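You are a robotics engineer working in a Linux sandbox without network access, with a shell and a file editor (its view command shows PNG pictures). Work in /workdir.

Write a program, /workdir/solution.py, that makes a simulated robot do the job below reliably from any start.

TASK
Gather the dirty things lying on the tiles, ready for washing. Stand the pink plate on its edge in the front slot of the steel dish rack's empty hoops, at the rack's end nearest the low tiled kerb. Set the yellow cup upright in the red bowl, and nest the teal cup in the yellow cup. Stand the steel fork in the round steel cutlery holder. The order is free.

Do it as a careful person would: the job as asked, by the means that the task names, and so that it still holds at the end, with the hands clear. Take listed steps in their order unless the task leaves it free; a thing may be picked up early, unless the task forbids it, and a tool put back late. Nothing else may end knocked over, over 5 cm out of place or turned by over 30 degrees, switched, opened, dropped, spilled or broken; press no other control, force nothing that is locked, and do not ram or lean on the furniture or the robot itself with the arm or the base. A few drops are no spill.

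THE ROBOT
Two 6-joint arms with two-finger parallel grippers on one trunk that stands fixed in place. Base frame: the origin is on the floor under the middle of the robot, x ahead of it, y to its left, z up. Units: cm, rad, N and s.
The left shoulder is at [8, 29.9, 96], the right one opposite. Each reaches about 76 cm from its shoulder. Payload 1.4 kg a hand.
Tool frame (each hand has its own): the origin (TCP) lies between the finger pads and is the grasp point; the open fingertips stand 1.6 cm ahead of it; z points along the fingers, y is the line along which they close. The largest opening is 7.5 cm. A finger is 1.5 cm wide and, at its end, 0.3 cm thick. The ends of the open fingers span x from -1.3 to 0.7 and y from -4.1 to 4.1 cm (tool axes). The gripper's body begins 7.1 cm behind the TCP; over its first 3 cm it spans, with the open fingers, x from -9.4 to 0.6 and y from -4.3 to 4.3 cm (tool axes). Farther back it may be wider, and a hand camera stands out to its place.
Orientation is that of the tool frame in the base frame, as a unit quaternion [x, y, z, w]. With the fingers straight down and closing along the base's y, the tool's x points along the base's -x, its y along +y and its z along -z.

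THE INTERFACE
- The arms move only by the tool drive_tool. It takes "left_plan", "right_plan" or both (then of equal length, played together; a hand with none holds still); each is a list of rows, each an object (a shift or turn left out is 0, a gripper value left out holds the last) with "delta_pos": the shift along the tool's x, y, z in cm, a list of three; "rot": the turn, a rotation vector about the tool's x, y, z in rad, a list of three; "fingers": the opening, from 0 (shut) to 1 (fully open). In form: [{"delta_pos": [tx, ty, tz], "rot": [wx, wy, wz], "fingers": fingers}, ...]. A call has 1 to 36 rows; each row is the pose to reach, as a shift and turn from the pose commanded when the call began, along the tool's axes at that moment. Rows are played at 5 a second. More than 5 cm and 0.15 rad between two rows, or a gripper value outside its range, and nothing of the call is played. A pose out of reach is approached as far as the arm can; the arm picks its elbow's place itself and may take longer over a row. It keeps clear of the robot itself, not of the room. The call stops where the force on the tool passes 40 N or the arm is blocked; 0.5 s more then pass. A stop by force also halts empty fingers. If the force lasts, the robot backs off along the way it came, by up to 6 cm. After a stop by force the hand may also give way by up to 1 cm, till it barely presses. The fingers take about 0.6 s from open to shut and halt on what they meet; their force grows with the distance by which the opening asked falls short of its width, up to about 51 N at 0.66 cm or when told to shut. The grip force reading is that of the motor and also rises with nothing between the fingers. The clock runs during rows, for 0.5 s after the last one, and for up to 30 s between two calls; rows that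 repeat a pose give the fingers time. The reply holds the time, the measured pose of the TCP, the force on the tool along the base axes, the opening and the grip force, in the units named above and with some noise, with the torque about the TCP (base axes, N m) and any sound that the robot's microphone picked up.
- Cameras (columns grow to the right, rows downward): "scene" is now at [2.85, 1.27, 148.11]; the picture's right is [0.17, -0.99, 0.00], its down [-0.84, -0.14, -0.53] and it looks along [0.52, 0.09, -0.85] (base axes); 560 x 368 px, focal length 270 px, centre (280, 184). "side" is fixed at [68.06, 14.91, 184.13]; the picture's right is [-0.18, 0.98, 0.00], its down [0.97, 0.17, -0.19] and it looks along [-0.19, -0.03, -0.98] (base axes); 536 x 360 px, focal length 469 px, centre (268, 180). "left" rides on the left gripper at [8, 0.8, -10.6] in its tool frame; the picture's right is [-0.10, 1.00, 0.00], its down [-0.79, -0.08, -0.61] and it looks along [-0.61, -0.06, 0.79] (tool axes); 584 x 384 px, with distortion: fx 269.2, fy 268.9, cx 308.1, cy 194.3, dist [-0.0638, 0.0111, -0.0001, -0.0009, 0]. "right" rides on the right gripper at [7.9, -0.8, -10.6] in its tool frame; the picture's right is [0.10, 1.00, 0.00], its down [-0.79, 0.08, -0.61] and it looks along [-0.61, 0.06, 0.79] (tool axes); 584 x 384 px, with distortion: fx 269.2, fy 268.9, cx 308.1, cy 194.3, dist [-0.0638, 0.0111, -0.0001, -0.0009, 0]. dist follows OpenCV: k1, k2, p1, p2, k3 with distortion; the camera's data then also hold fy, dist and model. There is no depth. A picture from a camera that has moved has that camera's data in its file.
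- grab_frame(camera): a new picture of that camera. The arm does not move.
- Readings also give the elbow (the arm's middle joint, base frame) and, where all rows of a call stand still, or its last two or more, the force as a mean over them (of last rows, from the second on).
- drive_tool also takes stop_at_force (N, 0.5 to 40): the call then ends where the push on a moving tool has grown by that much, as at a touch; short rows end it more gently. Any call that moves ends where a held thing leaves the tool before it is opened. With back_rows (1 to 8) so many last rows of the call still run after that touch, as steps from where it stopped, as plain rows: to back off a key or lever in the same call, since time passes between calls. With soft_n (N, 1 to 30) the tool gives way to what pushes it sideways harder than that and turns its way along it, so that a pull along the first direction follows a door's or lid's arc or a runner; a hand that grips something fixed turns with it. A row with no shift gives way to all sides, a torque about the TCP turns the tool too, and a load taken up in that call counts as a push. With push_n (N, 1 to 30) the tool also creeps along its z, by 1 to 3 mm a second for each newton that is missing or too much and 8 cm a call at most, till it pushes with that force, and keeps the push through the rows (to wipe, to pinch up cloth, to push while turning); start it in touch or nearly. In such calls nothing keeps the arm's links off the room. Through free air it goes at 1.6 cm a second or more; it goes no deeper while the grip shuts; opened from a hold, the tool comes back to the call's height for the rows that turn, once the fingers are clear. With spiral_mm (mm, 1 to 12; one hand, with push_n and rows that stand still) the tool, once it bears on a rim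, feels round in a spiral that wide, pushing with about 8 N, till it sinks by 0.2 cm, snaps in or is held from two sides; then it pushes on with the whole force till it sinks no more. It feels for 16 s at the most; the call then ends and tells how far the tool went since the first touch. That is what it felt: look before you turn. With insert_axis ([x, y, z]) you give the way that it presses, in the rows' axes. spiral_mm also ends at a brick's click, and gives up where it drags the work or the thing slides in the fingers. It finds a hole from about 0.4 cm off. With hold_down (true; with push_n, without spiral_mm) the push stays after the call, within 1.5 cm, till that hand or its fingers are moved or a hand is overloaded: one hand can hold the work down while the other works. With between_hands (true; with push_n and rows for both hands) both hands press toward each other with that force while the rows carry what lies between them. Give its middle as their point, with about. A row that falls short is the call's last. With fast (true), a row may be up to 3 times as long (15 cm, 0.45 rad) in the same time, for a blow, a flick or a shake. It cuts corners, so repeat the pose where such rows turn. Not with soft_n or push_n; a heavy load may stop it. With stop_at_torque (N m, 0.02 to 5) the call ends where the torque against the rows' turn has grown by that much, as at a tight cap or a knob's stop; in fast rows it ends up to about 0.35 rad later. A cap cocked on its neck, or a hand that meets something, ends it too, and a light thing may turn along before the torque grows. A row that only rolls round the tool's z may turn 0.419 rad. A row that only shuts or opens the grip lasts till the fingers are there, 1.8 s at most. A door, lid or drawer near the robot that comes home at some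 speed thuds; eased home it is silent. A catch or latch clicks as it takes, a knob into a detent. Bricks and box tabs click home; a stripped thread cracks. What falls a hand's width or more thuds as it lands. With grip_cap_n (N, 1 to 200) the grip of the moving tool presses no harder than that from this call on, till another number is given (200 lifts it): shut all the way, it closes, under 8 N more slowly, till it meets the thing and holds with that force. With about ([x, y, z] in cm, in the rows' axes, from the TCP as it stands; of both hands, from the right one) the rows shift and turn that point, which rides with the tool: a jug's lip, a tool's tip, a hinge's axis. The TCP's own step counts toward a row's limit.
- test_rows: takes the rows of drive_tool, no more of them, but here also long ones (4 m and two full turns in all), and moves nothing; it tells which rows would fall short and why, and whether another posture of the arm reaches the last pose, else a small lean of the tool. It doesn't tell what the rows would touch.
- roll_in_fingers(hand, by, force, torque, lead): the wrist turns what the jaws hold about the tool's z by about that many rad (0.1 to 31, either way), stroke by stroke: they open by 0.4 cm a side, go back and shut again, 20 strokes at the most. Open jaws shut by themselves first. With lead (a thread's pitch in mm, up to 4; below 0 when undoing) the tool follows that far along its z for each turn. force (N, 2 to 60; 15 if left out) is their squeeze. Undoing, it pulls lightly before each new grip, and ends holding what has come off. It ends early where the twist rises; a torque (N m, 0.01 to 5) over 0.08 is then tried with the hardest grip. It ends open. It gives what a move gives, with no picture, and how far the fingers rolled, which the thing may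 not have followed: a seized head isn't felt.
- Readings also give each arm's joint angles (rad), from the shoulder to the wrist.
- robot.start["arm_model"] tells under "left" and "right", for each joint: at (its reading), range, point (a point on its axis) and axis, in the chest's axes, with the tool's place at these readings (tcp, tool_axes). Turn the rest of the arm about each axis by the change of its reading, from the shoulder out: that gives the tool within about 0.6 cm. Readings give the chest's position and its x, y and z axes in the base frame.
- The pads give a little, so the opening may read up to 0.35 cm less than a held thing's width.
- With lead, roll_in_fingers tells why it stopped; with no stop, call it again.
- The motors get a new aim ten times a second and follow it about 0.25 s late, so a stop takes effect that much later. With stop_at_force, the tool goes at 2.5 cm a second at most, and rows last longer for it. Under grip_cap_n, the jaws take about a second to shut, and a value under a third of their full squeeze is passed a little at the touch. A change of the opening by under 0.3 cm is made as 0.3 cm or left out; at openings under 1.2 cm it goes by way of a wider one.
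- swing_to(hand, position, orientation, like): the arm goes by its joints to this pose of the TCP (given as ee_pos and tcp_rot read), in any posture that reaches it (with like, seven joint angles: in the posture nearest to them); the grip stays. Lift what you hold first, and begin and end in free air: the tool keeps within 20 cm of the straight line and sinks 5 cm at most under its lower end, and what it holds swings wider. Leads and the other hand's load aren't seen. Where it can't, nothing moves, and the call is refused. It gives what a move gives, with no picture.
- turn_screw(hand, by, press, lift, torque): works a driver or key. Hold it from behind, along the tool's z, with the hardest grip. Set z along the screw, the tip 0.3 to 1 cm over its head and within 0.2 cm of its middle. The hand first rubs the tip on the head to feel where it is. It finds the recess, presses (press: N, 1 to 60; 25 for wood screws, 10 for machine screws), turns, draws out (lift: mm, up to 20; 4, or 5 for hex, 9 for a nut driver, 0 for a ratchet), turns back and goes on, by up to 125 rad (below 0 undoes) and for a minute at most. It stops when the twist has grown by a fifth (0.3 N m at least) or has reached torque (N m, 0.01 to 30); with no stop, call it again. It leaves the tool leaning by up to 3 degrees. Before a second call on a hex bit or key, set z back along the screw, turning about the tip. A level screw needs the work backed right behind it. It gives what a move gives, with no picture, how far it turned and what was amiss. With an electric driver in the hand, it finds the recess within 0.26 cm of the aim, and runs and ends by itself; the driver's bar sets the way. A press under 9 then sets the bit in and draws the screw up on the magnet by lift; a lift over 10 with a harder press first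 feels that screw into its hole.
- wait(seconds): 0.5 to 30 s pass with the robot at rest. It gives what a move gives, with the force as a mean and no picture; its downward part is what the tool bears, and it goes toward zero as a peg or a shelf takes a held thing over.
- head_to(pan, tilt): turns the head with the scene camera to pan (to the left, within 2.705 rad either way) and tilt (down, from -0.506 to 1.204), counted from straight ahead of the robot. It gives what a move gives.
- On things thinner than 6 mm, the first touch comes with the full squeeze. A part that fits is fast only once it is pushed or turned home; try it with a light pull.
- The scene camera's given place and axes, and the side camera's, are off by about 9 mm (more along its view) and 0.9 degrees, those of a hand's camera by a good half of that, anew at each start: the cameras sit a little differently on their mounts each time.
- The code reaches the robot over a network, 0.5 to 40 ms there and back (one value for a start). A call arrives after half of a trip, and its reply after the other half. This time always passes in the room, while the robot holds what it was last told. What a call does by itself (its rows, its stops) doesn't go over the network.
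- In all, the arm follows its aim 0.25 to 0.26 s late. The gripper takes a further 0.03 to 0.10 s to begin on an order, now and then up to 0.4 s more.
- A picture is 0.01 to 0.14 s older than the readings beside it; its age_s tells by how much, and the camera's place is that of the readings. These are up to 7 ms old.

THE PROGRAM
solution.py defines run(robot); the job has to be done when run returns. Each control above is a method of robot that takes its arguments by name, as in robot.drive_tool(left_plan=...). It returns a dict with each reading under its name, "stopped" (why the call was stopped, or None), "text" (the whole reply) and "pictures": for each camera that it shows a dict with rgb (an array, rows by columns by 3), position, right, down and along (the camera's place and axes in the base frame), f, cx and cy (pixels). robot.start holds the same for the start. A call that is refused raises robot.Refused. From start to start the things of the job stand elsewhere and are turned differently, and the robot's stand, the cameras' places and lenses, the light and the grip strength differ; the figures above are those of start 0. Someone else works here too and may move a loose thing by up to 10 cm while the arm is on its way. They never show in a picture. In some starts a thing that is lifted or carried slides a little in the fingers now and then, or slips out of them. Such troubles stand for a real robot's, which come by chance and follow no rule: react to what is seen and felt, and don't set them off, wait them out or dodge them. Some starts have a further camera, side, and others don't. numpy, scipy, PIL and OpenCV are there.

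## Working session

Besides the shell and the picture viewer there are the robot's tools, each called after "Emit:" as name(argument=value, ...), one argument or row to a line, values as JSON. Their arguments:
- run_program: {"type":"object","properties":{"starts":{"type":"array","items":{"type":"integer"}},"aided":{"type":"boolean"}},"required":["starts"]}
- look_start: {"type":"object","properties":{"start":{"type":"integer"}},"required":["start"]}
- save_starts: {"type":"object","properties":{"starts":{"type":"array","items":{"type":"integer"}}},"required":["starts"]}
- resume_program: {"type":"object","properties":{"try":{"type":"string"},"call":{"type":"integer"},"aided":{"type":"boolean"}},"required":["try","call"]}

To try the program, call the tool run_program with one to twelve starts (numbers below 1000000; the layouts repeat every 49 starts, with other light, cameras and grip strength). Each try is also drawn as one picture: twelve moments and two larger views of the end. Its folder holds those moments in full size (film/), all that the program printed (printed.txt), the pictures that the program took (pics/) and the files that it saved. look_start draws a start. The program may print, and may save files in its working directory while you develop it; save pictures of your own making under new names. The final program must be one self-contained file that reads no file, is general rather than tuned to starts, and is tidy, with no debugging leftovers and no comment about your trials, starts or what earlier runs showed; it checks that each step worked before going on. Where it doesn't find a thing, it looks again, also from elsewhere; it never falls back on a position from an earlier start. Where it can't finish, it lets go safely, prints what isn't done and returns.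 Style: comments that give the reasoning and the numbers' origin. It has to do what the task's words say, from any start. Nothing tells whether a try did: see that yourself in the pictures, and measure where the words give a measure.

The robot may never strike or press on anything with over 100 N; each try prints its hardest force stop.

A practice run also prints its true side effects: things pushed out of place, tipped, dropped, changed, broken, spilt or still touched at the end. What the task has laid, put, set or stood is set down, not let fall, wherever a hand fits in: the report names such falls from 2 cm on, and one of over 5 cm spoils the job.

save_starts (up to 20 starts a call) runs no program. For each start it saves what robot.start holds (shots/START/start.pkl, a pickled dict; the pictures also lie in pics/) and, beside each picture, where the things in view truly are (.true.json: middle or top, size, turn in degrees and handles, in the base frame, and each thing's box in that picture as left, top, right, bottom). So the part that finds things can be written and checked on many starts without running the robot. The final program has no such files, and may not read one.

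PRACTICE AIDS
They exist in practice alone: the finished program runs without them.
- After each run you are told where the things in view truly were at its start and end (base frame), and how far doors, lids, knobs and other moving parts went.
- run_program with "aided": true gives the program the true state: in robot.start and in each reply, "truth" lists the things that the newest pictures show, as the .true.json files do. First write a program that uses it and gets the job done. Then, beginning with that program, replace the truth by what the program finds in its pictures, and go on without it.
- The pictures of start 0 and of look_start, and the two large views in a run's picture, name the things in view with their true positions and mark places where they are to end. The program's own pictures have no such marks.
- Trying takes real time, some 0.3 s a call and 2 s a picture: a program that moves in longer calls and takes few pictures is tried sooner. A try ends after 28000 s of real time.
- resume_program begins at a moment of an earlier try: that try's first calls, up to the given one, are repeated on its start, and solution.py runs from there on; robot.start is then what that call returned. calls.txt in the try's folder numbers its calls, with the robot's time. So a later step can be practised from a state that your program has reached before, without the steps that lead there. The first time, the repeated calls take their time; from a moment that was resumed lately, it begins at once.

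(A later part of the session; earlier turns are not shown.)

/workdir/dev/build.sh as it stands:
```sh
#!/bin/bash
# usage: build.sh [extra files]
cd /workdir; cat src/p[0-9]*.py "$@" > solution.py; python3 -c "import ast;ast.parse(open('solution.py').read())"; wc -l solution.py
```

```bash
cd /workdir && cat src/p3b_steel.py; cat dev/t_move.py dev/fake.py dev/dbg.py
```

```text
# Steel has no colour of its own, so the holder and the fork are found by their shapes.
HOLDER_RIM, HOLDER_TOP, HOLDER_FLOOR = 4.85, 86.5, 75.4


def search_holder(view):
    """Finds the holder by its rim, a thin bright ring; returns its pose and a score up to 1.

    Only the edges' directions count, not their strength, so dim light does no harm.
    """
    cell = 0.2
    xs, ys = np.arange(COUNTER_EDGE - 3, -11, cell), np.arange(-57, 30, cell)
    grid = np.stack([*np.meshgrid(xs, ys, indexing="ij"), np.full((len(xs), len(ys)), HOLDER_TOP)], -1)
    plan, sight = view.sample(view.grey, grid), view.pose[:3, 3] - grid
    plan[sight[..., 2] < 0.5 * np.linalg.norm(sight, axis=-1)] = np.nan      # too flat a view
    slope = np.nan_to_num(np.stack(np.gradient(cv2.GaussianBlur(plan, (5, 5), 0.8), cell), -1))
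    strength = np.linalg.norm(slope, axis=-1) + 1e-6

    def moved(image, offset):
        move = np.array([[1, 0, -offset[1] / cell], [0, 1, -offset[0] / cell]])
        return cv2.warpAffine(image, move, image.shape[::-1])

    score = np.zeros(plan.shape)
    for way in circle(1, count=32)[:, :2]:
        rising = (slope @ way / strength) ** 15 * strength / (strength + 0.2)
        score += 2 * moved(rising, way * (HOLDER_RIM - 0.25))
        score -= np.minimum(moved(rising, way * (HOLDER_RIM + 0.25)), 0)
    i, j = np.unravel_index(score.argmax(), score.shape)
    return shift(xs[i], ys[j], TILES), score[i, j] / (3 * 32)


# The fork's frame: origin on the tiles under its middle, x toward the tines.
FORK_X = (-9.7, -8.5, -5.0, 0.0, 1.5, 4.0, 5.5, 7.5, 9.7)
FORK_HEIGHT = (0.15, 0.2, 0.7, 1.2, 1.25, 0.25, 0.15, 0.8, 2.1)
FORK_WIDTH = (0.9, 1.0, 0.95, 0.55, 0.8, 2.4, 2.5, 2.5, 2.4)


def fork_points(x, across=0.0, beyond=0.0):
    """Points at x along the fork; across runs from -1 to 1 between its edges, beyond adds cm."""
    x, across, beyond = np.broadcast_arrays(x, across, beyond)
    y = across * np.interp(x, FORK_X, FORK_WIDTH) / 2 + beyond
    return np.stack([x, y, np.interp(x, FORK_X, FORK_HEIGHT)], -1)


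FORK_POINTS = fork_points(np.linspace(-9.7, 9.7, 40)[:, None], (-1, 1)).reshape(-1, 3)
FORK_SPHERES = np.array([(*point, 1.2) for point in fork_points(np.linspace(-8.7, 8.7, 9))])


def resting(roll):
    """The fork rolled about its length, and pitched so that its middle lies as low as it can."""
    poses = [turn(1, pitch * DEG) @ turn(0, roll) for pitch in np.arange(-8, 8, 0.25)]
    poses = [shift(z=0.15 - carry(pose, FORK_POINTS)[:, 2].min()) @ pose for pose in poses]
    return min(poses, key=lambda pose: pose[2, 3])


FORK_RESTS = [resting(roll * DEG) for roll in (0, 180, 99, -99)]     # face up, face down, on edge


def level(pose):
    """The frame on the tiles under a fork, turned as it is."""
    return shift(*pose[:2, 3], TILES) @ turn(2, math.atan2(pose[1, 0], pose[0, 0]))


def rust(view):
    """How much each pixel looks like the brown stain on the tines, from 0 to 1."""
    red, green, blue = np.log(view.rgb.astype(np.float32) + 12).transpose(2, 0, 1)
    warm, yellow = red - green, green - blue
    grey = np.hypot(warm, yellow) < 0.2        # the camera's colour cast shows on grey things
    warm, yellow = warm - np.median(warm[grey]), yellow - np.median(yellow[grey])
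    return np.clip((warm + yellow / 2 - 0.08) / 0.25, 0, 1) * (yellow > -0.03) * (yellow < 1.5 * warm + 0.05)


def fork_track(view, poses, stations):
    """Pixels of the fork's spine at these x, the steps from there to its edge, and 1 cm outward."""
    points = np.stack([fork_points(stations), fork_points(stations, 1), fork_points(stations + 0.3)])
    points = np.einsum("pij,ksj->kpsi", poses[:, :3, :3], points) + poses[:, None, :3, 3]
    spine, edge, ahead = view.project(points)
    normal = (ahead - spine)[..., ::-1] * (1, -1)
    normal *= np.where(((edge - spine) * normal).sum(-1, keepdims=True) < 0, -1, 1)
    scale = view.focal[0] / np.linalg.norm(points[0] - view.pose[:3, 3], axis=-1, keepdims=True)
    return spine, edge - spine, normal * scale / (np.linalg.norm(normal, axis=-1, keepdims=True) + 1e-9)


def tine_score(view, stain, poses):
    """How much more stain there is on the tines of a fork at each pose than around them, up to 1."""
    spine, edge, outward = fork_track(view, poses, np.array([3.0, 5.0, 5.8, 6.6, 7.4, 8.2, 9.0, 10.7]))
    inside = np.nan_to_num([lookup(stain, spine + k * edge) for k in np.linspace(-0.8, 0.8, 6)]).mean(0)
    beside = np.nan_to_num([lookup(stain, spine + k * (edge + 0.5 * outward)) for k in (-1, 1)]).mean(0)
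    return inside[:, 1:-1].mean(1) - 0.6 * beside[:, 1:-1].mean(1) - 0.4 * inside[:, [0, -1]].mean(1)


def handle_score(view, poses):
    """How clearly the handle shows at each pose, up to 1.

    It mirrors its surroundings, so piece by piece each edge is a step up or down. A piece has to
    be longer than the tiles' dots, and a dark one must not be a tile joint or the counter's edge.
    """
    spine, edge, outward = fork_track(view, poses, np.arange(-9.3, 3.5, 0.4))
    steps = np.nan_to_num([lookup(view.grey, spine + k * 0.4 * edge)
                           - lookup(view.grey, spine + k * (edge + 0.35 * outward)) for k in (-1, 1)])
    steps = np.stack([steps[..., :-2], steps[..., 1:-1], steps[..., 2:]])
    behind = view.on_level(spine[:, 1:-1], TILES).reshape(*steps.shape[2:], 3)
    off_lines = np.min([np.abs(behind[..., axis] - place) for axis, place, _, _ in TILE_JOINTS]
                       + [behind[..., 0] - COUNTER_EDGE], 0) > 0.4
    contrast = np.maximum(np.maximum(steps.min(0), -steps.max(0) * off_lines), 0)
    return np.tanh(contrast.min(0) / 0.15).mean(1)


def best_fork(view, stain, poses):
    tines = tine_score(view, stain, poses)
    likely = np.argsort(tines)[-1500:]
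    score = np.sqrt(np.maximum(tines[likely], 0)) * handle_score(view, poses[likely])
    return poses[likely[score.argmax()]], score.max()


def search_fork(view, others, rest):
    """Tries every brown patch on the tiles, but on no other thing, as the tines of a fork resting so."""
    view = copy.copy(view)
    for thing in others:
        if thing.pose is not None:
            view.grey = np.where(convex_mask(view, carry(thing.pose, thing.points * 1.08)), np.nan, view.grey)
    size = 1 + 2 * round(0.3 * view.focal[0] / (view.pose[2, 3] - TILES))      # bridges the tines' gaps
    stain = cv2.morphologyEx(rust(view) * ~np.isnan(view.grey), cv2.MORPH_CLOSE, np.ones((size, size)))
    count, _, stats, middles = cv2.connectedComponentsWithStats((stain > 0.4).astype(np.uint8))
    turns = np.array([turn(2, yaw * DEG) for yaw in np.arange(0, 360, 1.5)])[:, None]
    slides = np.array([shift(x, y) for x in (-1, 0, 1) for y in (-0.5, -0.25, 0, 0.25, 0.5)])
    moves = np.array([shift(2 * x, y) @ turn(2, a / 8)
                      for x, y, a in itertools.product(np.arange(-2, 3) * 0.1, repeat=3)])
    fits, tines = [(None, 0.0)], carry(rest, fork_points(6.5))
    for k in range(1, count):
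        spot = view.on_level(middles[k], TILES + tines[2])[0]
        sight = view.pose[:3, 3] - spot
        area = stats[k, cv2.CC_STAT_AREA] * sight @ sight / view.focal[0] ** 2
        # The kerb is brown too, and a flat view foreshortens the handle too much.
        if 0.5 < area < 40 and on_counter(spot + (3, 0, 0)) and spot[1] < 23 and unit(sight)[2] > 0.5:
            poses = shift(*spot) @ turns @ slides @ shift(*-tines) @ rest
            pose, score = best_fork(view, stain, poses.reshape(-1, 4, 4))
            for _ in range(3):
                pose, score = best_fork(view, stain, level(pose) @ moves @ rest)
            fits.append((pose, score))
    return max(fits, key=lambda fit: fit[1])
"""planner coverage with one thing moved: t_move.py KIND N | KIND n1 n2 ..."""
from t_plan import *
import traceback,builtins
def moved(kind,n):
    j=fakejob(n%40); rng=np.random.default_rng(n+7); th=getattr(j,kind)
    for _ in range(500):
        a=rng.uniform(0,6.3); P=shift(*rng.uniform(5,10)*np.array([math.cos(a),math.sin(a)]))@th.pose; pts=carry(P,th.points)
        def far(o): return np.linalg.norm(pts[:,None,:2]-carry(o.pose,o.points)[:,:2],axis=2).min()>.8 and np.linalg.norm(P[:2,3]-o.pose[:2,3])>6
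        sp=np.column_stack([pts,np.zeros(len(pts))])
        if -57<pts[:,0].min() and box_gaps(sp,FIXED_BOXES[1:]).min()>.3 and np.linalg.norm(pts[:,:2]-(-36,-63),axis=1).min()>16 and all(far(o) for o in j.things if o is not th): th.pose=P; break
    return j,th
def go3(kind,n):
    j,th=moved(kind,n); OUT.clear(); j.looks=0; t0=time.time(); head=f'{n} [{th.pose[:2,3].round()}] '
    def survey():
        j.searching=True
        for a in j.arms: j.park(a)
        for t in j.dishes:
            if j.in_place(t,t.pose): j.placed.add(t)
            else: t.pose=settled(t,t.pose)
        j.fork_may_stand=j.fork in j.placed; j.searching=False
        if th in j.placed and not os.environ.get('WHOLE'): raise StopIteration
    j.survey=survey; j.find_room=lambda:None
    lib.print=lambda s:OUT.append('!'+s[:4]+':'+s.split(': ')[1][:22]) if '!'+s[:4]+':'+s.split(': ')[1][:22] not in OUT[-1:] else None
    try: un=j.work()
    except StopIteration: un=[]
    return not un,head+' | '.join(OUT)+f' {time.time()-t0:.0f}s'
if __name__=='__main__':
    from multiprocessing import Pool
    L=range(*map(int,sys.argv[2].split(':'))) if ':' in sys.argv[2] else map(int,sys.argv[2:])
    with Pool(2) as p: R=p.starmap(go3,[(sys.argv[1],n) for n in L],1)
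    print(sys.argv[1],sum(r[0] for r in R),'of',len(R),'without trouble',sum(r[0] and '!' not in r[1] for r in R))
    for ok,s in R:
        if not ok or os.environ.get('ALL'): print(s)
from lib import *
import lib
class FakeRobot:
    """ideal kinematic robot"""
    class Refused(Exception): pass
    def __init__(s,st): s.start=st; s.r=dict(st); s.rows=0; s.calls=0
    def drive_tool(s,left_plan=None,right_plan=None,**k):
        h,sd,rows=('left',1,left_plan) if left_plan else ('right',-1,right_plan)
        T=forward(sd,np.delete(s.r[h+'_joint angles'],2)); prev=T; s.r=dict(s.r); s.calls+=1
        for r in rows:
            P=T@twist(np.r_[r.get('delta_pos',[0]*3),r.get('rot',[0]*3)]); d=apart(P,prev); assert d[0]<5 and d[1]<.15,d; prev=P; s.rows+=1
            if 'fingers' in r: s.r[h+'_finger_gap']=max(.7,7.5*r['fingers']); s.r[h+'_grasp_force']=20
        s.r[h+'_joint angles']=np.insert(backward(sd,P),2,0); s.r['stopped']=None
        return s.r
    def head_to(s,**k): return s.r
def fakejob(i,cls=None):
    s,T=load(i); lib.fit_hand_camera=lambda v,g:(v.pose,1)
    j=(cls or Job)(FakeRobot(s)); j.base=trueroom(T); j.T=T
    for th,ns in ((j.plate,['pink plate']),(j.bowl,['red bowl','dirty bowl']),(j.yellow,['yellow cup']),(j.teal,['teal cup']),(j.holder,['steel spoon holder','spoon holder'])):
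        t=T[[n for n in ns if n in T][0]]; c=carry(j.base,t.get('centre') or t['top']); th.pose=shift(c[0],c[1],75)
    t=T['fork']; j.fork.pose=j.base@shift(t['centre'][0],t['centre'][1],75)@turn(2,t['yaw']*DEG)
    return j


# ---- experiment helpers ----
import pickle, time, traceback
np.set_printoptions(precision=2,suppress=True,linewidth=170)
_log=open('log.txt','w'); _views=[]
def log(*a): print(*a,file=_log,flush=True)
_print=print
def print(*a,**k):
    _print(*a,**k)
    if 'file' not in k: log('PRINT',*a)
def desc(P):
    return f"{P[:3,3]} z-axis {P[:3,2]} tilt {math.degrees(math.acos(max(-1,min(1,P[2,2])))):.1f}"
def _save(name,v,T,gap,place):
    d=dict(v.__dict__); d.pop('grey'); d.pop('hsv')
    with open('views.pkl','ab') as f: pickle.dump((name,d,T,gap,{t.name:t.pose for t in place.things},[(a.thing and a.thing.name,a.held,a.tool()) for a in place.arms]),f)
    _views.append(name); return len(_views)-1
_look=Arm.look
def _look2(self):
    v=_look(self); k=_save(self.name,v,self.tool(),self.gap,self.place); log('  look',k,self.name,'sd %.2f'%self.unsureness(self.q)); return v
Arm.look=_look2
_ov=Workplace.overview
def _ov2(self):
    v=_ov(self); log('  overview',_save('scene',v,None,None,self)); return v
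Workplace.overview=_ov2
def _notes(r): return [l for l in r['text'].split('\n') if any(w in l.lower() for w in('reach','sound','heard','thud','micro','left the'))] or ''
_play=Arm.play
def _play2(self,path,*a,**k):
    goal=self.tool(path[-1]); n=len(path)
    try: _play(self,path,*a,**k)
    finally:
        r=self.place.reading; T=self.tool()
        log(f"   t={r['t']:.1f} {self.name} {n} rows at",T[:3,3],'err',T[:3,3]-goal[:3,3],'%.1f deg'%(apart(T,goal)[1]/DEG),'F',np.array(r[self.name+'_force']),'gap',self.gap,r[self.name+'_grasp_force'],'slack %.2f'%slack(self.q),r['stopped'] or '',_notes(r))
Arm.play=_play2
_fing=Arm.fingers
def _fing2(self,gap,**k):
    _fing(self,gap,**k); r=self.place.reading; log(f"   t={r['t']:.1f} fingers",gap,'->',self.gap,r[self.name+'_grasp_force'],self.tool()[:3,3],'F',np.array(r[self.name+'_force']),r['stopped'] or '',_notes(r))
Arm.fingers=_fing2
def _wrap(cls,name,after=None):
    f=getattr(cls,name)
    def g(self,*a,**k):
        t0=time.process_time(); log(f'>{name}',*[getattr(x,'name','') for x in a])
        try: r=f(self,*a,**k)
        except Trouble as t: log(f'!{name}:',t); raise
        if after: after(self,r,*a)
        if time.process_time()-t0>3: log(f'<{name} cpu {time.process_time()-t0:.0f}s')
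        return r
    setattr(cls,name,g)
def _sv(self,r):
    for t in self.things: log('    ',t.name,None if t.pose is None else (t.pose[:3,3].round(1).tolist(),round(math.atan2(t.pose[1,0],t.pose[0,0])/DEG),round(math.acos(min(1,t.pose[2,2]))/DEG)),'PLACED' if t in self.placed else '')
_wrap(Workplace,'survey',_sv)
for _n in 'look_at move_fork draw_plate tip_up set_yellow nest_teal rack_plate stand_fork reach_for lift let_go back_out recover'.split(): _wrap(Job,_n)
_wrap(Job,'refit',lambda s,r,v,t:log('     ->',t.pose[:3,3],round(math.atan2(t.pose[1,0],t.pose[0,0])/DEG)))
_wrap(Job,'look_in_hand',lambda s,r,a:log('     held',untwist(a.held)[:3],a.held[:3,2],a.held[:3,0]))
_run=run
_last={}
_NAMES=('pink plate','red bowl','yellow cup','teal cup','fork','steel spoon holder')
def tlog(job,*names,r=None):
    r=r or job.robot.grab_frame(camera='side')
    for t in r.get('truth',[]):
        if t['name'] in (names or _NAMES) and 'centre' in t:
            c=carry(job.base,t['centre']); key=(*np.round(c*2),t.get('tilt'))
            if names or _last.get(t['name'])!=key:
                _last[t['name']]=key
                est=''
                for a in job.arms:
                    if a.thing and a.thing.name==t['name']:
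                        P=a.tool()@a.held; est=f'  IN HAND est-true {carry(P,getattr(a.thing,"middle",(0,0,1.1)))-c} est tilt {math.acos(P[2,2])/DEG:.0f}'
                log('      TRUE',t['name'],c,'tilt',t.get('tilt'),'yaw %.0f'%(t.get('yaw',0)+math.atan2(job.base[1,0],job.base[0,0])/DEG),t.get('foot_top_z'),est)
_init=Workplace.__init__
class _Spy:
    def __init__(s,robot,job): s.r=robot; s.job=job
    def __getattr__(s,n): return getattr(s.r,n)
    def grab_frame(s,camera):
        r=s.r.grab_frame(camera=camera)
        if s.job.base is not None and camera!='side': tlog(s.job,r=r)
        return r
def _init2(self,robot): _init(self,_Spy(robot,self))
Workplace.__init__=_init2
def run(robot):
    try: _run(robot)
    except BaseException: log(traceback.format_exc()); raise
```

```bash
cd /workdir && dev/build.sh dev/dbg.py && cat dev/t_plan.py dev/lib.py dev/ed.py
```

```text
1889 solution.py
from fake import *
import lib
def look(self):
    _,slope,prior=self.camera(self.q); self.doubt=self.doubt-self.doubt@slope.T@np.linalg.solve(prior+PICTURE_NOISE,slope@self.doubt); self.place.looks+=1
Job.check_fork=lambda s:(s.look_at(s.holder.pose[:2,3]),s.placed.add(s.fork)); Arm.look=look; Job.refit=lambda s,v,t:None; Job.look_in_hand=lambda s,a:None; Job.overview=lambda s:None; Job.see=lambda s,v,t:None; Job.close=lambda s,a,g:(a.fingers(g.widths[0]),True)[1]
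_e=easiest; OUT=[]
def e(o,t):
    o=list(o); r=_e(o,t); fn=sys._getframe(1).f_code.co_name
    if isinstance(r[0],Arm): OUT.append(f'{t.name[:4] if fn=="set_cup" else fn} {r[0].name[0]} {min(x[0] for x in o):.1f}'+(f' l{r[2]/DEG:.0f} s{r[3]/DEG:.0f}' if fn=='rack_plate' else '')+(f' x{carry(r[1].hold,(0,0,1.5))[0]:.0f} f{np.sign(r[1].hold[0,0]):+.0f} t{math.asin(r[1].hold[0,2])/DEG:.0f} s{math.asin(r[1].hold[1,0])/DEG:.0f}' if t.name=='fork' else ''))
    return r
lib.easiest=e
def go(i,seed=0):
    j=fakejob(i); OUT.clear(); j.looks=0; t0=time.time()
    if seed:
        rng=np.random.default_rng(seed*100+i); th=j.things[rng.integers(6)]
        for _ in range(200):
            a=rng.uniform(0,6.3); P=shift(*rng.uniform(5,10)*np.array([math.cos(a),math.sin(a)]))@th.pose; pts=carry(P,th.points)
            if -56<P[0,3] and pts[:,0].max()<-13 and pts[:,1].max()<23 and np.linalg.norm(pts[:,:2]-(-36,-63),axis=1).min()>16 and all(np.linalg.norm(pts[:,:2]-o.pose[:2,3],axis=1).min()>getattr(o,'radius',1)+1 and np.linalg.norm(P[:2,3]-o.pose[:2,3])>6 for o in j.things if o is not th): OUT.append(f'[{th.name} {P[:2,3].round()}]'); th.pose=P; break
    if os.environ.get('FORK'):
        j.yellow.pose=j.goal(j.yellow); j.teal.pose=j.goal(j.teal); j.plate.pose=j.goal(j.plate)
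    for st,th in ((j.set_yellow,j.yellow),(j.nest_teal,j.teal),(j.rack_plate,j.plate),(j.stand_fork,j.fork))[3*bool(os.environ.get('FORK')):]:
      for rep in range(4):
        try:
            j.searching=True
            for a in j.arms: j.park(a)
            j.searching=False; j.fork_may_stand=False
            st()
            if th in j.placed or th is not j.fork and j.in_place(th,th.pose): j.placed.add(th); break
        except Trouble as t:
            import traceback
            OUT.append(f'!!{th.name}: {str(t)[:40]} @'+'/'.join(f'{f.name}:{f.lineno}' for f in traceback.extract_tb(t.__traceback__)[1:-1]))
            try: j.recover()
            except Trouble as t: OUT.append(f'!!!{t}')
            break
    try:
        j.searching=True
        for a in j.arms: j.park(a)
    except Trouble as t: OUT.append(f'!!!{t}')
    return f'{i} '+' | '.join(OUT)+f' rows {j.robot.rows} looks {j.looks} {time.time()-t0:.0f}s'
if __name__=='__main__':
    from multiprocessing import Pool
    seed=int(sys.argv[1]); L=[int(a) for a in sys.argv[2:]] or range(40)
    with Pool(2) as p:
        for r in p.starmap(go,[(i,seed) for i in L]): print(r)
import sys,pickle,glob,json,time,os
sys.path.insert(0,'/workdir/dev')
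for f in sorted(glob.glob('/workdir/src/p[0-9]*.py')): exec(compile(open(f).read(),f,'exec'))
np.set_printoptions(precision=2,suppress=True,linewidth=170)
def load(i):
    s=pickle.load(open(f'/workdir/shots/{i}/start.pkl','rb'))
    T={}
    for f in glob.glob(f'/workdir/shots/{i}/pics/*.true.json'):
        for t in json.load(open(f))['things']: T[t['name']]=t
    return s,T
def trueroom(T):
    t=T['left front plate slot']; return inverse(shift(t['top'][0],t['top'][1])@turn(2,math.radians(t['yaw']+90)))
_C=None
def regview(i,cam='scene'):
    global _C
    if _C is None: _C=pickle.load(open('/workdir/dev/cams.pkl','rb'))
    s,T=load(i); c=_C[(i,cam)]; G=shift(*c.t); G[:3,:3]=c.R
    return View(s['pictures'][cam]).at(G)
def views(run):
    out=[]; f=open(glob.glob(f'/workdir/runs/{run}*/views.pkl')[0],'rb')
    while True:
        try: L=pickle.load(f)
        except EOFError: return out
        for n,d,T,g,*more in (L if isinstance(L,list) else [L]):
            v=View.__new__(View); v.__dict__=d; v.toolpose=T; v.gap=g; v.cam=n; v.more=more
            v.grey=np.log(cv2.cvtColor(v.rgb,cv2.COLOR_RGB2GRAY).astype(np.float32)+12); v.hsv=cv2.split(cv2.cvtColor(v.rgb.astype(np.float32),cv2.COLOR_RGB2HSV)); out.append(v)
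def mk():
    return dict(plate=Round("pink plate", PLATE_RINGS, (-55, -10), 0.24),bowl=Round("red bowl", BOWL_RINGS, (-10, 22), 0.45),yellow=Round("yellow cup", CUP_RINGS, (26, 65), 0.42),teal=Round("teal cup", CUP_RINGS, (160, 205), 0.28))
def overlay(v,items,text=''):
    im=v.rgb.copy()
    for th,P in items:
        if th.hues:
            cs,_=cv2.findContours(th.coloured(v),cv2.RETR_LIST,cv2.CHAIN_APPROX_NONE); cv2.drawContours(im,cs,-1,(0,0,255),1)
        if P is not None:
            cs,_=cv2.findContours(convex_mask(v,carry(P,th.points)),cv2.RETR_LIST,cv2.CHAIN_APPROX_NONE); cv2.drawContours(im,cs,-1,(0,255,0),1)
    cv2.putText(im,text,(5,15),0,.5,(255,255,0),1); return im
def sheet(ims,cols=3,out='/workdir/m0.png',size=(584,384)):
    ims=[cv2.resize(i,size) if i.shape[1::-1]!=size else i for i in ims]
    while len(ims)%cols: ims.append(ims[0]*0)
    cv2.imwrite(out,np.vstack([np.hstack(ims[k:k+cols]) for k in range(0,len(ims),cols)])[...,::-1])
def sub(f,a,b,n=1):
    f='/workdir/src/'+f; s=open(f).read(); assert s.count(a)>=1,(f,a); open(f,'w').write(s.replace(a,b,n))
def span(f,a,b,new):
    f='/workdir/src/'+f; s=open(f).read(); i=s.index(a); j=len(s) if b is None else s.index(b,i+1); open(f,'w').write(s[:i]+new+s[j:])
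```

Emit:
run_program(
  starts=[83,88,115,61,129,8],
  aided=true,
)

```text
start 83: the program ran to its end; ended at 665 s after 307 calls; force stops 0; side effects: none; picture: runs/019_start83/film.png
truly, at the start (base frame, cm): pink plate middle [53.7, -37.0, 76.7], turned 146.0 degrees; left front plate slot top [68.7, -59.9, 84.5], turned -132.0 degrees; yellow cup middle [41.7, -53.1, 79.0], turned -132.0 degrees; dirty bowl top [39.7, -16.6, 76.0], turned 62.0 degrees; teal cup middle [23.5, -50.9, 79.0], turned 147.0 degrees; dirty cup top [41.7, -53.1, 75.6], turned -132.0 degrees; fork middle [9.2, -46.7, 76.1], turned -121.0 degrees; spoon holder top [22.4, -66.5, 75.4], turned 140.0 degrees; red bowl middle [39.7, -16.6, 78.2], turned 62.0 degrees; steel spoon holder middle [22.4, -66.5, 80.8], turned 140.0 degrees
truly, at the end (base frame, cm): pink plate middle [69.5, -60.9, 94.6], turned -117.0 degrees; left front plate slot top [68.7, -59.9, 84.5], turned -132.0 degrees; yellow cup middle [40.3, -15.9, 80.0], turned -142.0 degrees; dirty bowl top [39.7, -16.6, 76.0], turned 62.0 degrees; teal cup middle [40.3, -15.9, 84.9], turned -106.0 degrees; dirty cup top [40.3, -15.9, 76.6], turned -142.0 degrees; fork middle [10.3, -46.0, 76.1], turned -131.0 degrees; spoon holder top [22.4, -66.5, 75.4], turned 140.0 degrees; steel spoon holder middle [22.4, -66.5, 80.8], turned 140.0 degrees; steel wok turner middle [9.0, -85.2, 85.1], turned 160.0 degrees; blue scouring sponge middle [35.9, -72.2, 75.9]; big wash pot middle [-0.1, -82.1, 81.3], turned -145.0 degrees
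truly, parts that move: blue tap lever turns from 0 (shut) to 90 (open) degrees: 0 at the start, 0 to 0 on the way, 0 at the end
fork: the fingers missed the fork
fork: the fingers missed the fork
fork: no arm can take the fork and bring it to its place
fork: no arm can take the fork and bring it to its place
fork: no arm can take the fork and bring it to its place
fork: no arm can take the fork and bring it to its place
fork: no arm can take the fork and bring it to its place
fork: no arm can take the fork and bring it to its place
Not done: fork

start 88: the program ran to its end; ended at 320 s after 171 calls; force stops 0; side effects: pink cup was pushed out of place; blue bowl was pushed out of place; orange plate was pushed out of place; green bowl was pushed out of place; picture: runs/019_start88/film.png
truly, at the start (base frame, cm): pink plate middle [50.8, 6.3, 76.7], turned -97.0 degrees; left front plate slot top [76.1, -1.2, 84.5], turned -97.0 degrees; yellow cup middle [46.8, -13.5, 79.0], turned -99.0 degrees; dirty bowl top [28.6, 16.3, 76.0], turned 145.0 degrees; teal cup middle [36.1, -8.4, 79.0], turned -107.0 degrees; dirty cup top [46.8, -13.5, 75.6], turned -99.0 degrees; fork middle [20.5, -18.4, 76.1], turned 79.0 degrees; red bowl middle [28.6, 16.3, 78.2], turned 145.0 degrees; steel spoon holder middle [42.3, -26.3, 80.8], turned -8.0 degrees
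truly, at the end (base frame, cm): pink plate middle [77.0, -1.6, 95.2], turned 85.0 degrees; left front plate slot top [76.1, -1.2, 84.5], turned -97.0 degrees; yellow cup middle [29.7, 16.1, 80.0], turned 43.0 degrees; dirty bowl top [28.6, 16.3, 76.0], turned 145.0 degrees; teal cup middle [29.7, 16.1, 84.5], turned -163.0 degrees; dirty cup top [29.7, 16.1, 76.6], turned 43.0 degrees; fork middle [43.5, -24.9, 83.3], turned -127.0 degrees; steel wok turner middle [42.3, -56.6, 85.1], turned -164.0 degrees; big wash pot middle [33.0, -59.3, 81.3], turned -110.0 degrees; steel spoon holder middle [42.3, -26.3, 80.8], turned -8.0 degrees; red bowl middle [28.6, 16.3, 78.2], turned 145.0 degrees; white soap tub middle [29.3, -88.5, 107.6], turned 11.0 degrees
yellow cup: the yellow cup is not where it was
fork: the fork is not where it was
All four things are in their places.

start 115: the program ran to its end; ended at 364 s after 173 calls; force stops 0; side effects: none; picture: runs/019_start115/film.png
truly, at the start (base frame, cm): pink plate middle [45.5, 28.6, 76.7], turned -46.0 degrees; left front plate slot top [71.6, 44.0, 84.5], turned -46.0 degrees; yellow cup middle [58.0, 15.6, 79.0], turned -59.0 degrees; dirty bowl top [29.8, 13.3, 76.0], turned 38.0 degrees; teal cup middle [50.4, 8.7, 79.0], turned -134.0 degrees; dirty cup top [58.0, 15.6, 75.6], turned -59.0 degrees; fork middle [55.1, -12.3, 76.1], turned -75.0 degrees; spoon holder top [71.3, 1.8, 75.4], turned 138.0 degrees; plaster chip middle [28.6, 81.8, 75.1], turned 24.0 degrees
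truly, at the end (base frame, cm): pink plate middle [72.6, 44.6, 94.6], turned -106.0 degrees; left front plate slot top [71.6, 44.0, 84.5], turned -46.0 degrees; yellow cup middle [29.0, 14.2, 80.0], turned -168.0 degrees; dirty bowl top [29.8, 13.3, 76.0], turned 38.0 degrees; teal cup middle [29.0, 14.2, 84.5], turned 166.0 degrees; dirty cup top [29.0, 14.2, 76.6], turned -168.0 degrees; fork middle [73.2, 1.4, 83.3], turned 159.0 degrees; spoon holder top [71.4, 1.9, 75.4], turned 138.0 degrees
fork: the fork is not where it was
fork: the fork is not where it was
fork: the fork is not where it was
All four things are in their places.

start 61: the program ran to its end; ended at 410 s after 194 calls; force stops 0; side effects: none; picture: runs/019_start61/film.png
truly, at the start (base frame, cm): pink plate middle [44.6, 38.9, 76.7], turned -45.0 degrees; left front plate slot top [70.2, 55.1, 84.5], turned -45.0 degrees; yellow cup middle [60.8, 25.8, 79.0], turned -49.0 degrees; dirty bowl top [32.4, 21.3, 76.0], turned 137.0 degrees; teal cup middle [51.1, 20.0, 79.0], turned 149.0 degrees; dirty cup top [60.8, 25.8, 75.6], turned -49.0 degrees; fork middle [59.7, -0.6, 76.1], turned -150.0 degrees; spoon holder top [66.6, 15.7, 75.4], turned -45.0 degrees; red bowl middle [32.4, 21.3, 78.2], turned 137.0 degrees
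truly, at the end (base frame, cm): pink plate middle [71.2, 55.9, 94.5], turned -143.0 degrees; left front plate slot top [70.2, 55.1, 84.5], turned -45.0 degrees; yellow cup middle [32.6, 21.7, 80.0], turned -156.0 degrees; dirty bowl top [32.4, 21.3, 76.0], turned 137.0 degrees; teal cup middle [32.6, 21.7, 84.5], turned 153.0 degrees; dirty cup top [32.6, 21.7, 76.6], turned -156.0 degrees; fork middle [68.3, 15.2, 83.3], turned 167.0 degrees; spoon holder top [66.5, 15.7, 75.4], turned -44.0 degrees; red bowl middle [32.4, 21.3, 78.2], turned 137.0 degrees
fork: the fingers missed the fork
fork: the left arm was stopped: stopped in row 9 (left hand): the held thing left the tool; the commanded pose is now the measured one
All four things are in their places.

start 129: the program ran to its end; ended at 179 s after 107 calls; force stops 0; side effects: none; picture: runs/019_start129/film.png
truly, at the start (base frame, cm): pink plate middle [54.0, -10.3, 76.7], turned 87.0 degrees; left front plate slot top [80.8, -14.3, 84.5], turned -87.0 degrees; yellow cup middle [56.9, -28.7, 79.0], turned -87.0 degrees; dirty bowl top [30.9, -8.4, 76.0], turned 14.0 degrees; teal cup middle [47.8, -31.1, 79.0], turned -2.0 degrees; dirty cup top [56.9, -28.7, 75.6], turned -87.0 degrees; fork middle [30.4, -32.1, 76.1], turned 115.0 degrees; spoon holder top [52.3, -49.5, 75.4], turned 69.0 degrees; red bowl middle [30.9, -8.4, 78.2], turned 14.0 degrees; steel spoon holder middle [52.3, -49.5, 80.8], turned 69.0 degrees
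truly, at the end (base frame, cm): pink plate middle [82.0, -14.4, 94.4], turned -143.0 degrees; left front plate slot top [80.8, -14.3, 84.5], turned -87.0 degrees; yellow cup middle [31.0, -8.0, 80.0], turned -59.0 degrees; dirty bowl top [30.9, -8.4, 76.0], turned 14.0 degrees; teal cup middle [31.0, -8.0, 84.9], turned 61.0 degrees; dirty cup top [31.0, -8.0, 76.6], turned -59.0 degrees; fork middle [54.2, -49.7, 83.4], turned -177.0 degrees; spoon holder top [52.3, -49.4, 75.4], turned 70.0 degrees
All four things are in their places.

start 8: the program ran to its end; ended at 187 s after 118 calls; force stops 0; side effects: none; picture: runs/019_start8/film.png
truly, at the start (base frame, cm): pink plate middle [50.8, 20.1, 76.7], turned -96.0 degrees; left front plate slot top [79.5, 10.4, 84.5], turned -96.0 degrees; yellow cup middle [53.7, -0.3, 79.0], turned -96.0 degrees; dirty bowl top [28.4, 16.5, 76.0], turned -19.0 degrees; teal cup middle [43.4, 2.6, 79.0], turned -124.0 degrees; dirty cup top [53.7, -0.3, 75.6], turned -96.0 degrees; fork middle [27.7, -5.7, 76.1], turned 137.0 degrees; spoon holder top [45.8, -13.7, 75.4], turned 22.0 degrees; steel wok turner middle [46.5, -45.6, 85.1], turned -163.0 degrees; steel spoon holder middle [45.8, -13.7, 80.8], turned 22.0 degrees; red bowl middle [28.4, 16.5, 78.2], turned -19.0 degrees; big wash pot middle [37.3, -48.5, 81.3], turned -109.0 degrees; blue scouring sponge middle [60.4, -19.0, 75.9]; small white bowl middle [76.7, -15.1, 92.6], turned 5.0 degrees; mint green pan middle [75.5, -14.3, 88.8], turned 147.0 degrees; blue bowl middle [81.8, -26.2, 94.7], turned -20.0 degrees
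truly, at the end (base frame, cm): pink plate middle [80.7, 10.1, 94.4], turned 113.0 degrees; left front plate slot top [79.5, 10.4, 84.5], turned -96.0 degrees; yellow cup middle [28.9, 16.8, 80.0], turned -145.0 degrees; dirty bowl top [28.4, 16.5, 76.0], turned -19.0 degrees; teal cup middle [28.9, 16.7, 84.9], turned -103.0 degrees; dirty cup top [28.9, 16.8, 76.6], turned -145.0 degrees; fork middle [47.0, -12.2, 83.3], turned -128.0 degrees; spoon holder top [45.8, -13.6, 75.4], turned 22.0 degrees; steel wok turner middle [46.5, -45.6, 85.1], turned -163.0 degrees; big wash pot middle [37.3, -48.5, 81.3], turned -109.0 degrees; steel spoon holder middle [45.8, -13.6, 80.8], turned 22.0 degrees; red bowl middle [28.4, 16.5, 78.2], turned -19.0 degrees
All four things are in their places.
```

```bash
cd /workdir && grep -v "^   t=" runs/019_start88/log.txt | cut -c1-170 | head -150
```

```text
>survey
      TRUE pink plate [-26.8    6.42  76.7 ] tilt 0 yaw -90 [75.0, 78.5] 
      TRUE yellow cup [-28.45 -13.71  79.  ] tilt 0 yaw -92 [75.0, 83.0] 
      TRUE teal cup [-39.67  -9.9   79.  ] tilt 0 yaw -100 [75.0, 83.0] 
      TRUE fork [-53.99 -21.67  76.1 ] tilt 0 yaw 86 [75.0, 77.2] 
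      TRUE steel spoon holder [-31.41 -26.95  80.8 ] tilt 0 yaw -1 [75.0, 86.5] 
      TRUE red bowl [-50.02  13.75  78.2 ] tilt 0 yaw 152 [75.0, 81.5] 
  overview 0
     red bowl ([-49.3, 11.6, 75.0], 1, 0) 
     teal cup ([-39.2, -12.0, 75.0], -3, 0) 
     yellow cup ([-27.6, -15.8, 75.0], -4, 0) 
     pink plate ([-26.2, 4.3, 75.0], -1, 0) 
     cutlery holder ([-30.4, -29.0, 75.0], 0, 0) 
     fork ([-53.5, -24.3, 75.0], 85, 0) 
>set_yellow
  look 1 right sd 0.55
  look 2 right sd 0.26
  look 3 right sd 0.28
  look 4 right sd 0.16
>reach_for right yellow cup 
      TRUE yellow cup [-19.2  -16.14  79.  ] tilt 0 yaw -92 [75.0, 83.0] 
  look 5 right sd 0.17
>refit  yellow cup
!refit: the yellow cup is not where it was
!reach_for: the yellow cup is not where it was
!set_yellow: the yellow cup is not where it was
PRINT yellow cup: the yellow cup is not where it was
>recover
>survey
  overview 6
>look_at  
  look 7 left sd 0.27
  look 8 left sd 0.19
  look 9 left sd 0.18
  look 10 left sd 0.18
     red bowl ([-49.3, 11.6, 75.0], 1, 0) 
     teal cup ([-39.2, -11.9, 75.0], -5, 0) 
     yellow cup ([-18.4, -18.2, 75.0], -9, 0) 
     pink plate ([-26.2, 4.3, 75.0], -1, 0) 
     cutlery holder ([-30.4, -29.0, 75.0], 0, 0) 
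     fork ([-53.5, -24.7, 75.0], 84, 0) 
>set_yellow
>reach_for right yellow cup 
  look 11 right sd 0.17
>refit  yellow cup
     -> [-18.7  -17.89  75.39] -9
>lift right yellow cup 
>let_go right 
>back_out right
<set_yellow cpu 4s
>survey
      TRUE yellow cup [-49.89  -3.56  79.  ] tilt 0 yaw 54 [75.0, 83.0] 
  overview 12
>look_at  
  look 13 left sd 0.16
     red bowl ([-49.3, 11.6, 75.0], 2, 0) 
     teal cup ([-39.1, -12.0, 75.0], -5, 0) 
     yellow cup ([-49.1, -5.7, 75.0], 0, 0) 
     pink plate ([-26.2, 4.3, 75.0], -1, 0) 
     cutlery holder ([-30.4, -29.0, 75.0], 0, 0) 
     fork ([-53.5, -24.1, 75.0], 85, 0) 
>set_yellow
  look 14 left sd 0.17
>reach_for left yellow cup 
  look 15 left sd 0.14
>refit  yellow cup
     -> [-49.14  -5.53  75.36] 2
>lift left yellow cup 
>look_in_hand left
      TRUE yellow cup [-49.42  12.91  88.7 ] tilt 1 yaw 56 [84.6, 92.8]   IN HAND est-true [ 0.49 -1.53  0.22] est tilt 1
  look 16 left sd 0.18
     held [ 2.27 -3.19  6.51] [-0.38 -0.05 -0.92] [-0.46  0.88  0.15]
>refit  red bowl
     -> [-49.29  11.86  75.23] 2
>let_go left 
>back_out left
>survey
      TRUE yellow cup [-49.28  13.43  80.  ] tilt 0 yaw 56 [76.0, 84.0] 
  overview 17
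     red bowl ([-49.4, 11.5, 75.2], 2, 0) 
     teal cup ([-39.2, -12.0, 75.0], -3, 0) 
     yellow cup ([-48.4, 11.4, 76.0], -6, 0) PLACED
     pink plate ([-26.2, 4.3, 75.0], -1, 0) 
     cutlery holder ([-30.4, -29.0, 75.0], 0, 0) 
     fork ([-53.5, -24.1, 75.0], 85, 0) 
>nest_teal
>reach_for left teal cup 
  look 18 left sd 0.11
>refit  teal cup
     -> [-39.17 -11.86  75.45] -3
>lift left teal cup 
>look_in_hand left
      TRUE teal cup [-48.8   12.78  91.2 ] tilt 1 yaw -153 [87.1, 95.2]   IN HAND est-true [ 0.53 -1.6   0.32] est tilt 0
  look 19 left sd 0.16
     held [ 1.79 -3.5   7.07] [-0.31 -0.03 -0.95] [-0.95  0.01  0.31]
>refit  yellow cup
     -> [-48.57  11.5   76.43] -6
>let_go left 
>back_out left
>survey
      TRUE yellow cup [-48.9   13.68  80.  ] tilt 0 yaw 50 [76.0, 84.0] 
      TRUE teal cup [-48.9   13.68  84.5 ] tilt 4 yaw -156 [80.2, 88.8] 
  overview 20
     red bowl ([-49.5, 11.5, 75.2], 2, 0) 
     teal cup ([-48.1, 11.8, 80.5], 4, 0) PLACED
     yellow cup ([-49.5, 11.5, 76.0], 0, 0) PLACED
     pink plate ([-26.2, 4.3, 75.0], -1, 0) 
     cutlery holder ([-30.4, -29.0, 75.0], 0, 0) 
     fork ([-53.5, -24.5, 75.0], 85, 0) 
>rack_plate
>reach_for left pink plate 
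  look 21 left sd 0.14
>refit  pink plate
     -> [-26.53   4.2   75.38] 0
>lift left pink plate 
>look_in_hand left
      TRUE pink plate [-26.75   6.83  80.6 ] tilt 2 yaw -89 [78.3, 83.0]   IN HAND est-true [ 0.13 -2.02  0.2 ] est tilt 1
  look 22 left sd 0.15
     held [-0.12  1.51  8.35] [ 0.02  0.86 -0.5 ] [-0.   -0.5  -0.86]
>look_in_hand left
      TRUE pink plate [ -5.92   1.84 108.6 ] tilt 128 yaw 116 [95.8, 121.3]   IN HAND est-true [ 0.46 -2.2   0.72] est tilt 127
  look 23 left sd 0.19
     held [-0.22  1.84  8.85] [-0.    0.87 -0.48] [-0.   -0.48 -0.87]
>let_go left 
>tip_up left  
>back_out left
>survey
      TRUE pink plate [ 0.15  1.65 95.2 ] tilt 92 yaw 92 [81.0, 109.5] 
  overview 24
     red bowl ([-49.5, 11.5, 75.2], 3, 0) 
     teal cup ([-48.1, 11.7, 80.5], 2, 0) PLACED
     yellow cup ([-49.5, 11.5, 76.0], 0, 0) PLACED
     pink plate ([2.5, -0.3, 95.4], -64, 89) PLACED
     cutlery holder ([-30.4, -29.0, 75.0], 0, 0) 
     fork ([-53.6, -24.1, 75.0], 85, 0) 
>stand_fork
>move_fork   
  look 25 right sd 0.15
>reach_for right fork 
  look 26 right sd 0.15
>refit  fork
!refit: the fork is not where it was
!reach_for: the fork is not where it was
!move_fork: the fork is not where it was
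!stand_fork: the fork is not where it was
PRINT fork: the fork is not where it was
>recover
>back_out right
>survey
  overview 27
```

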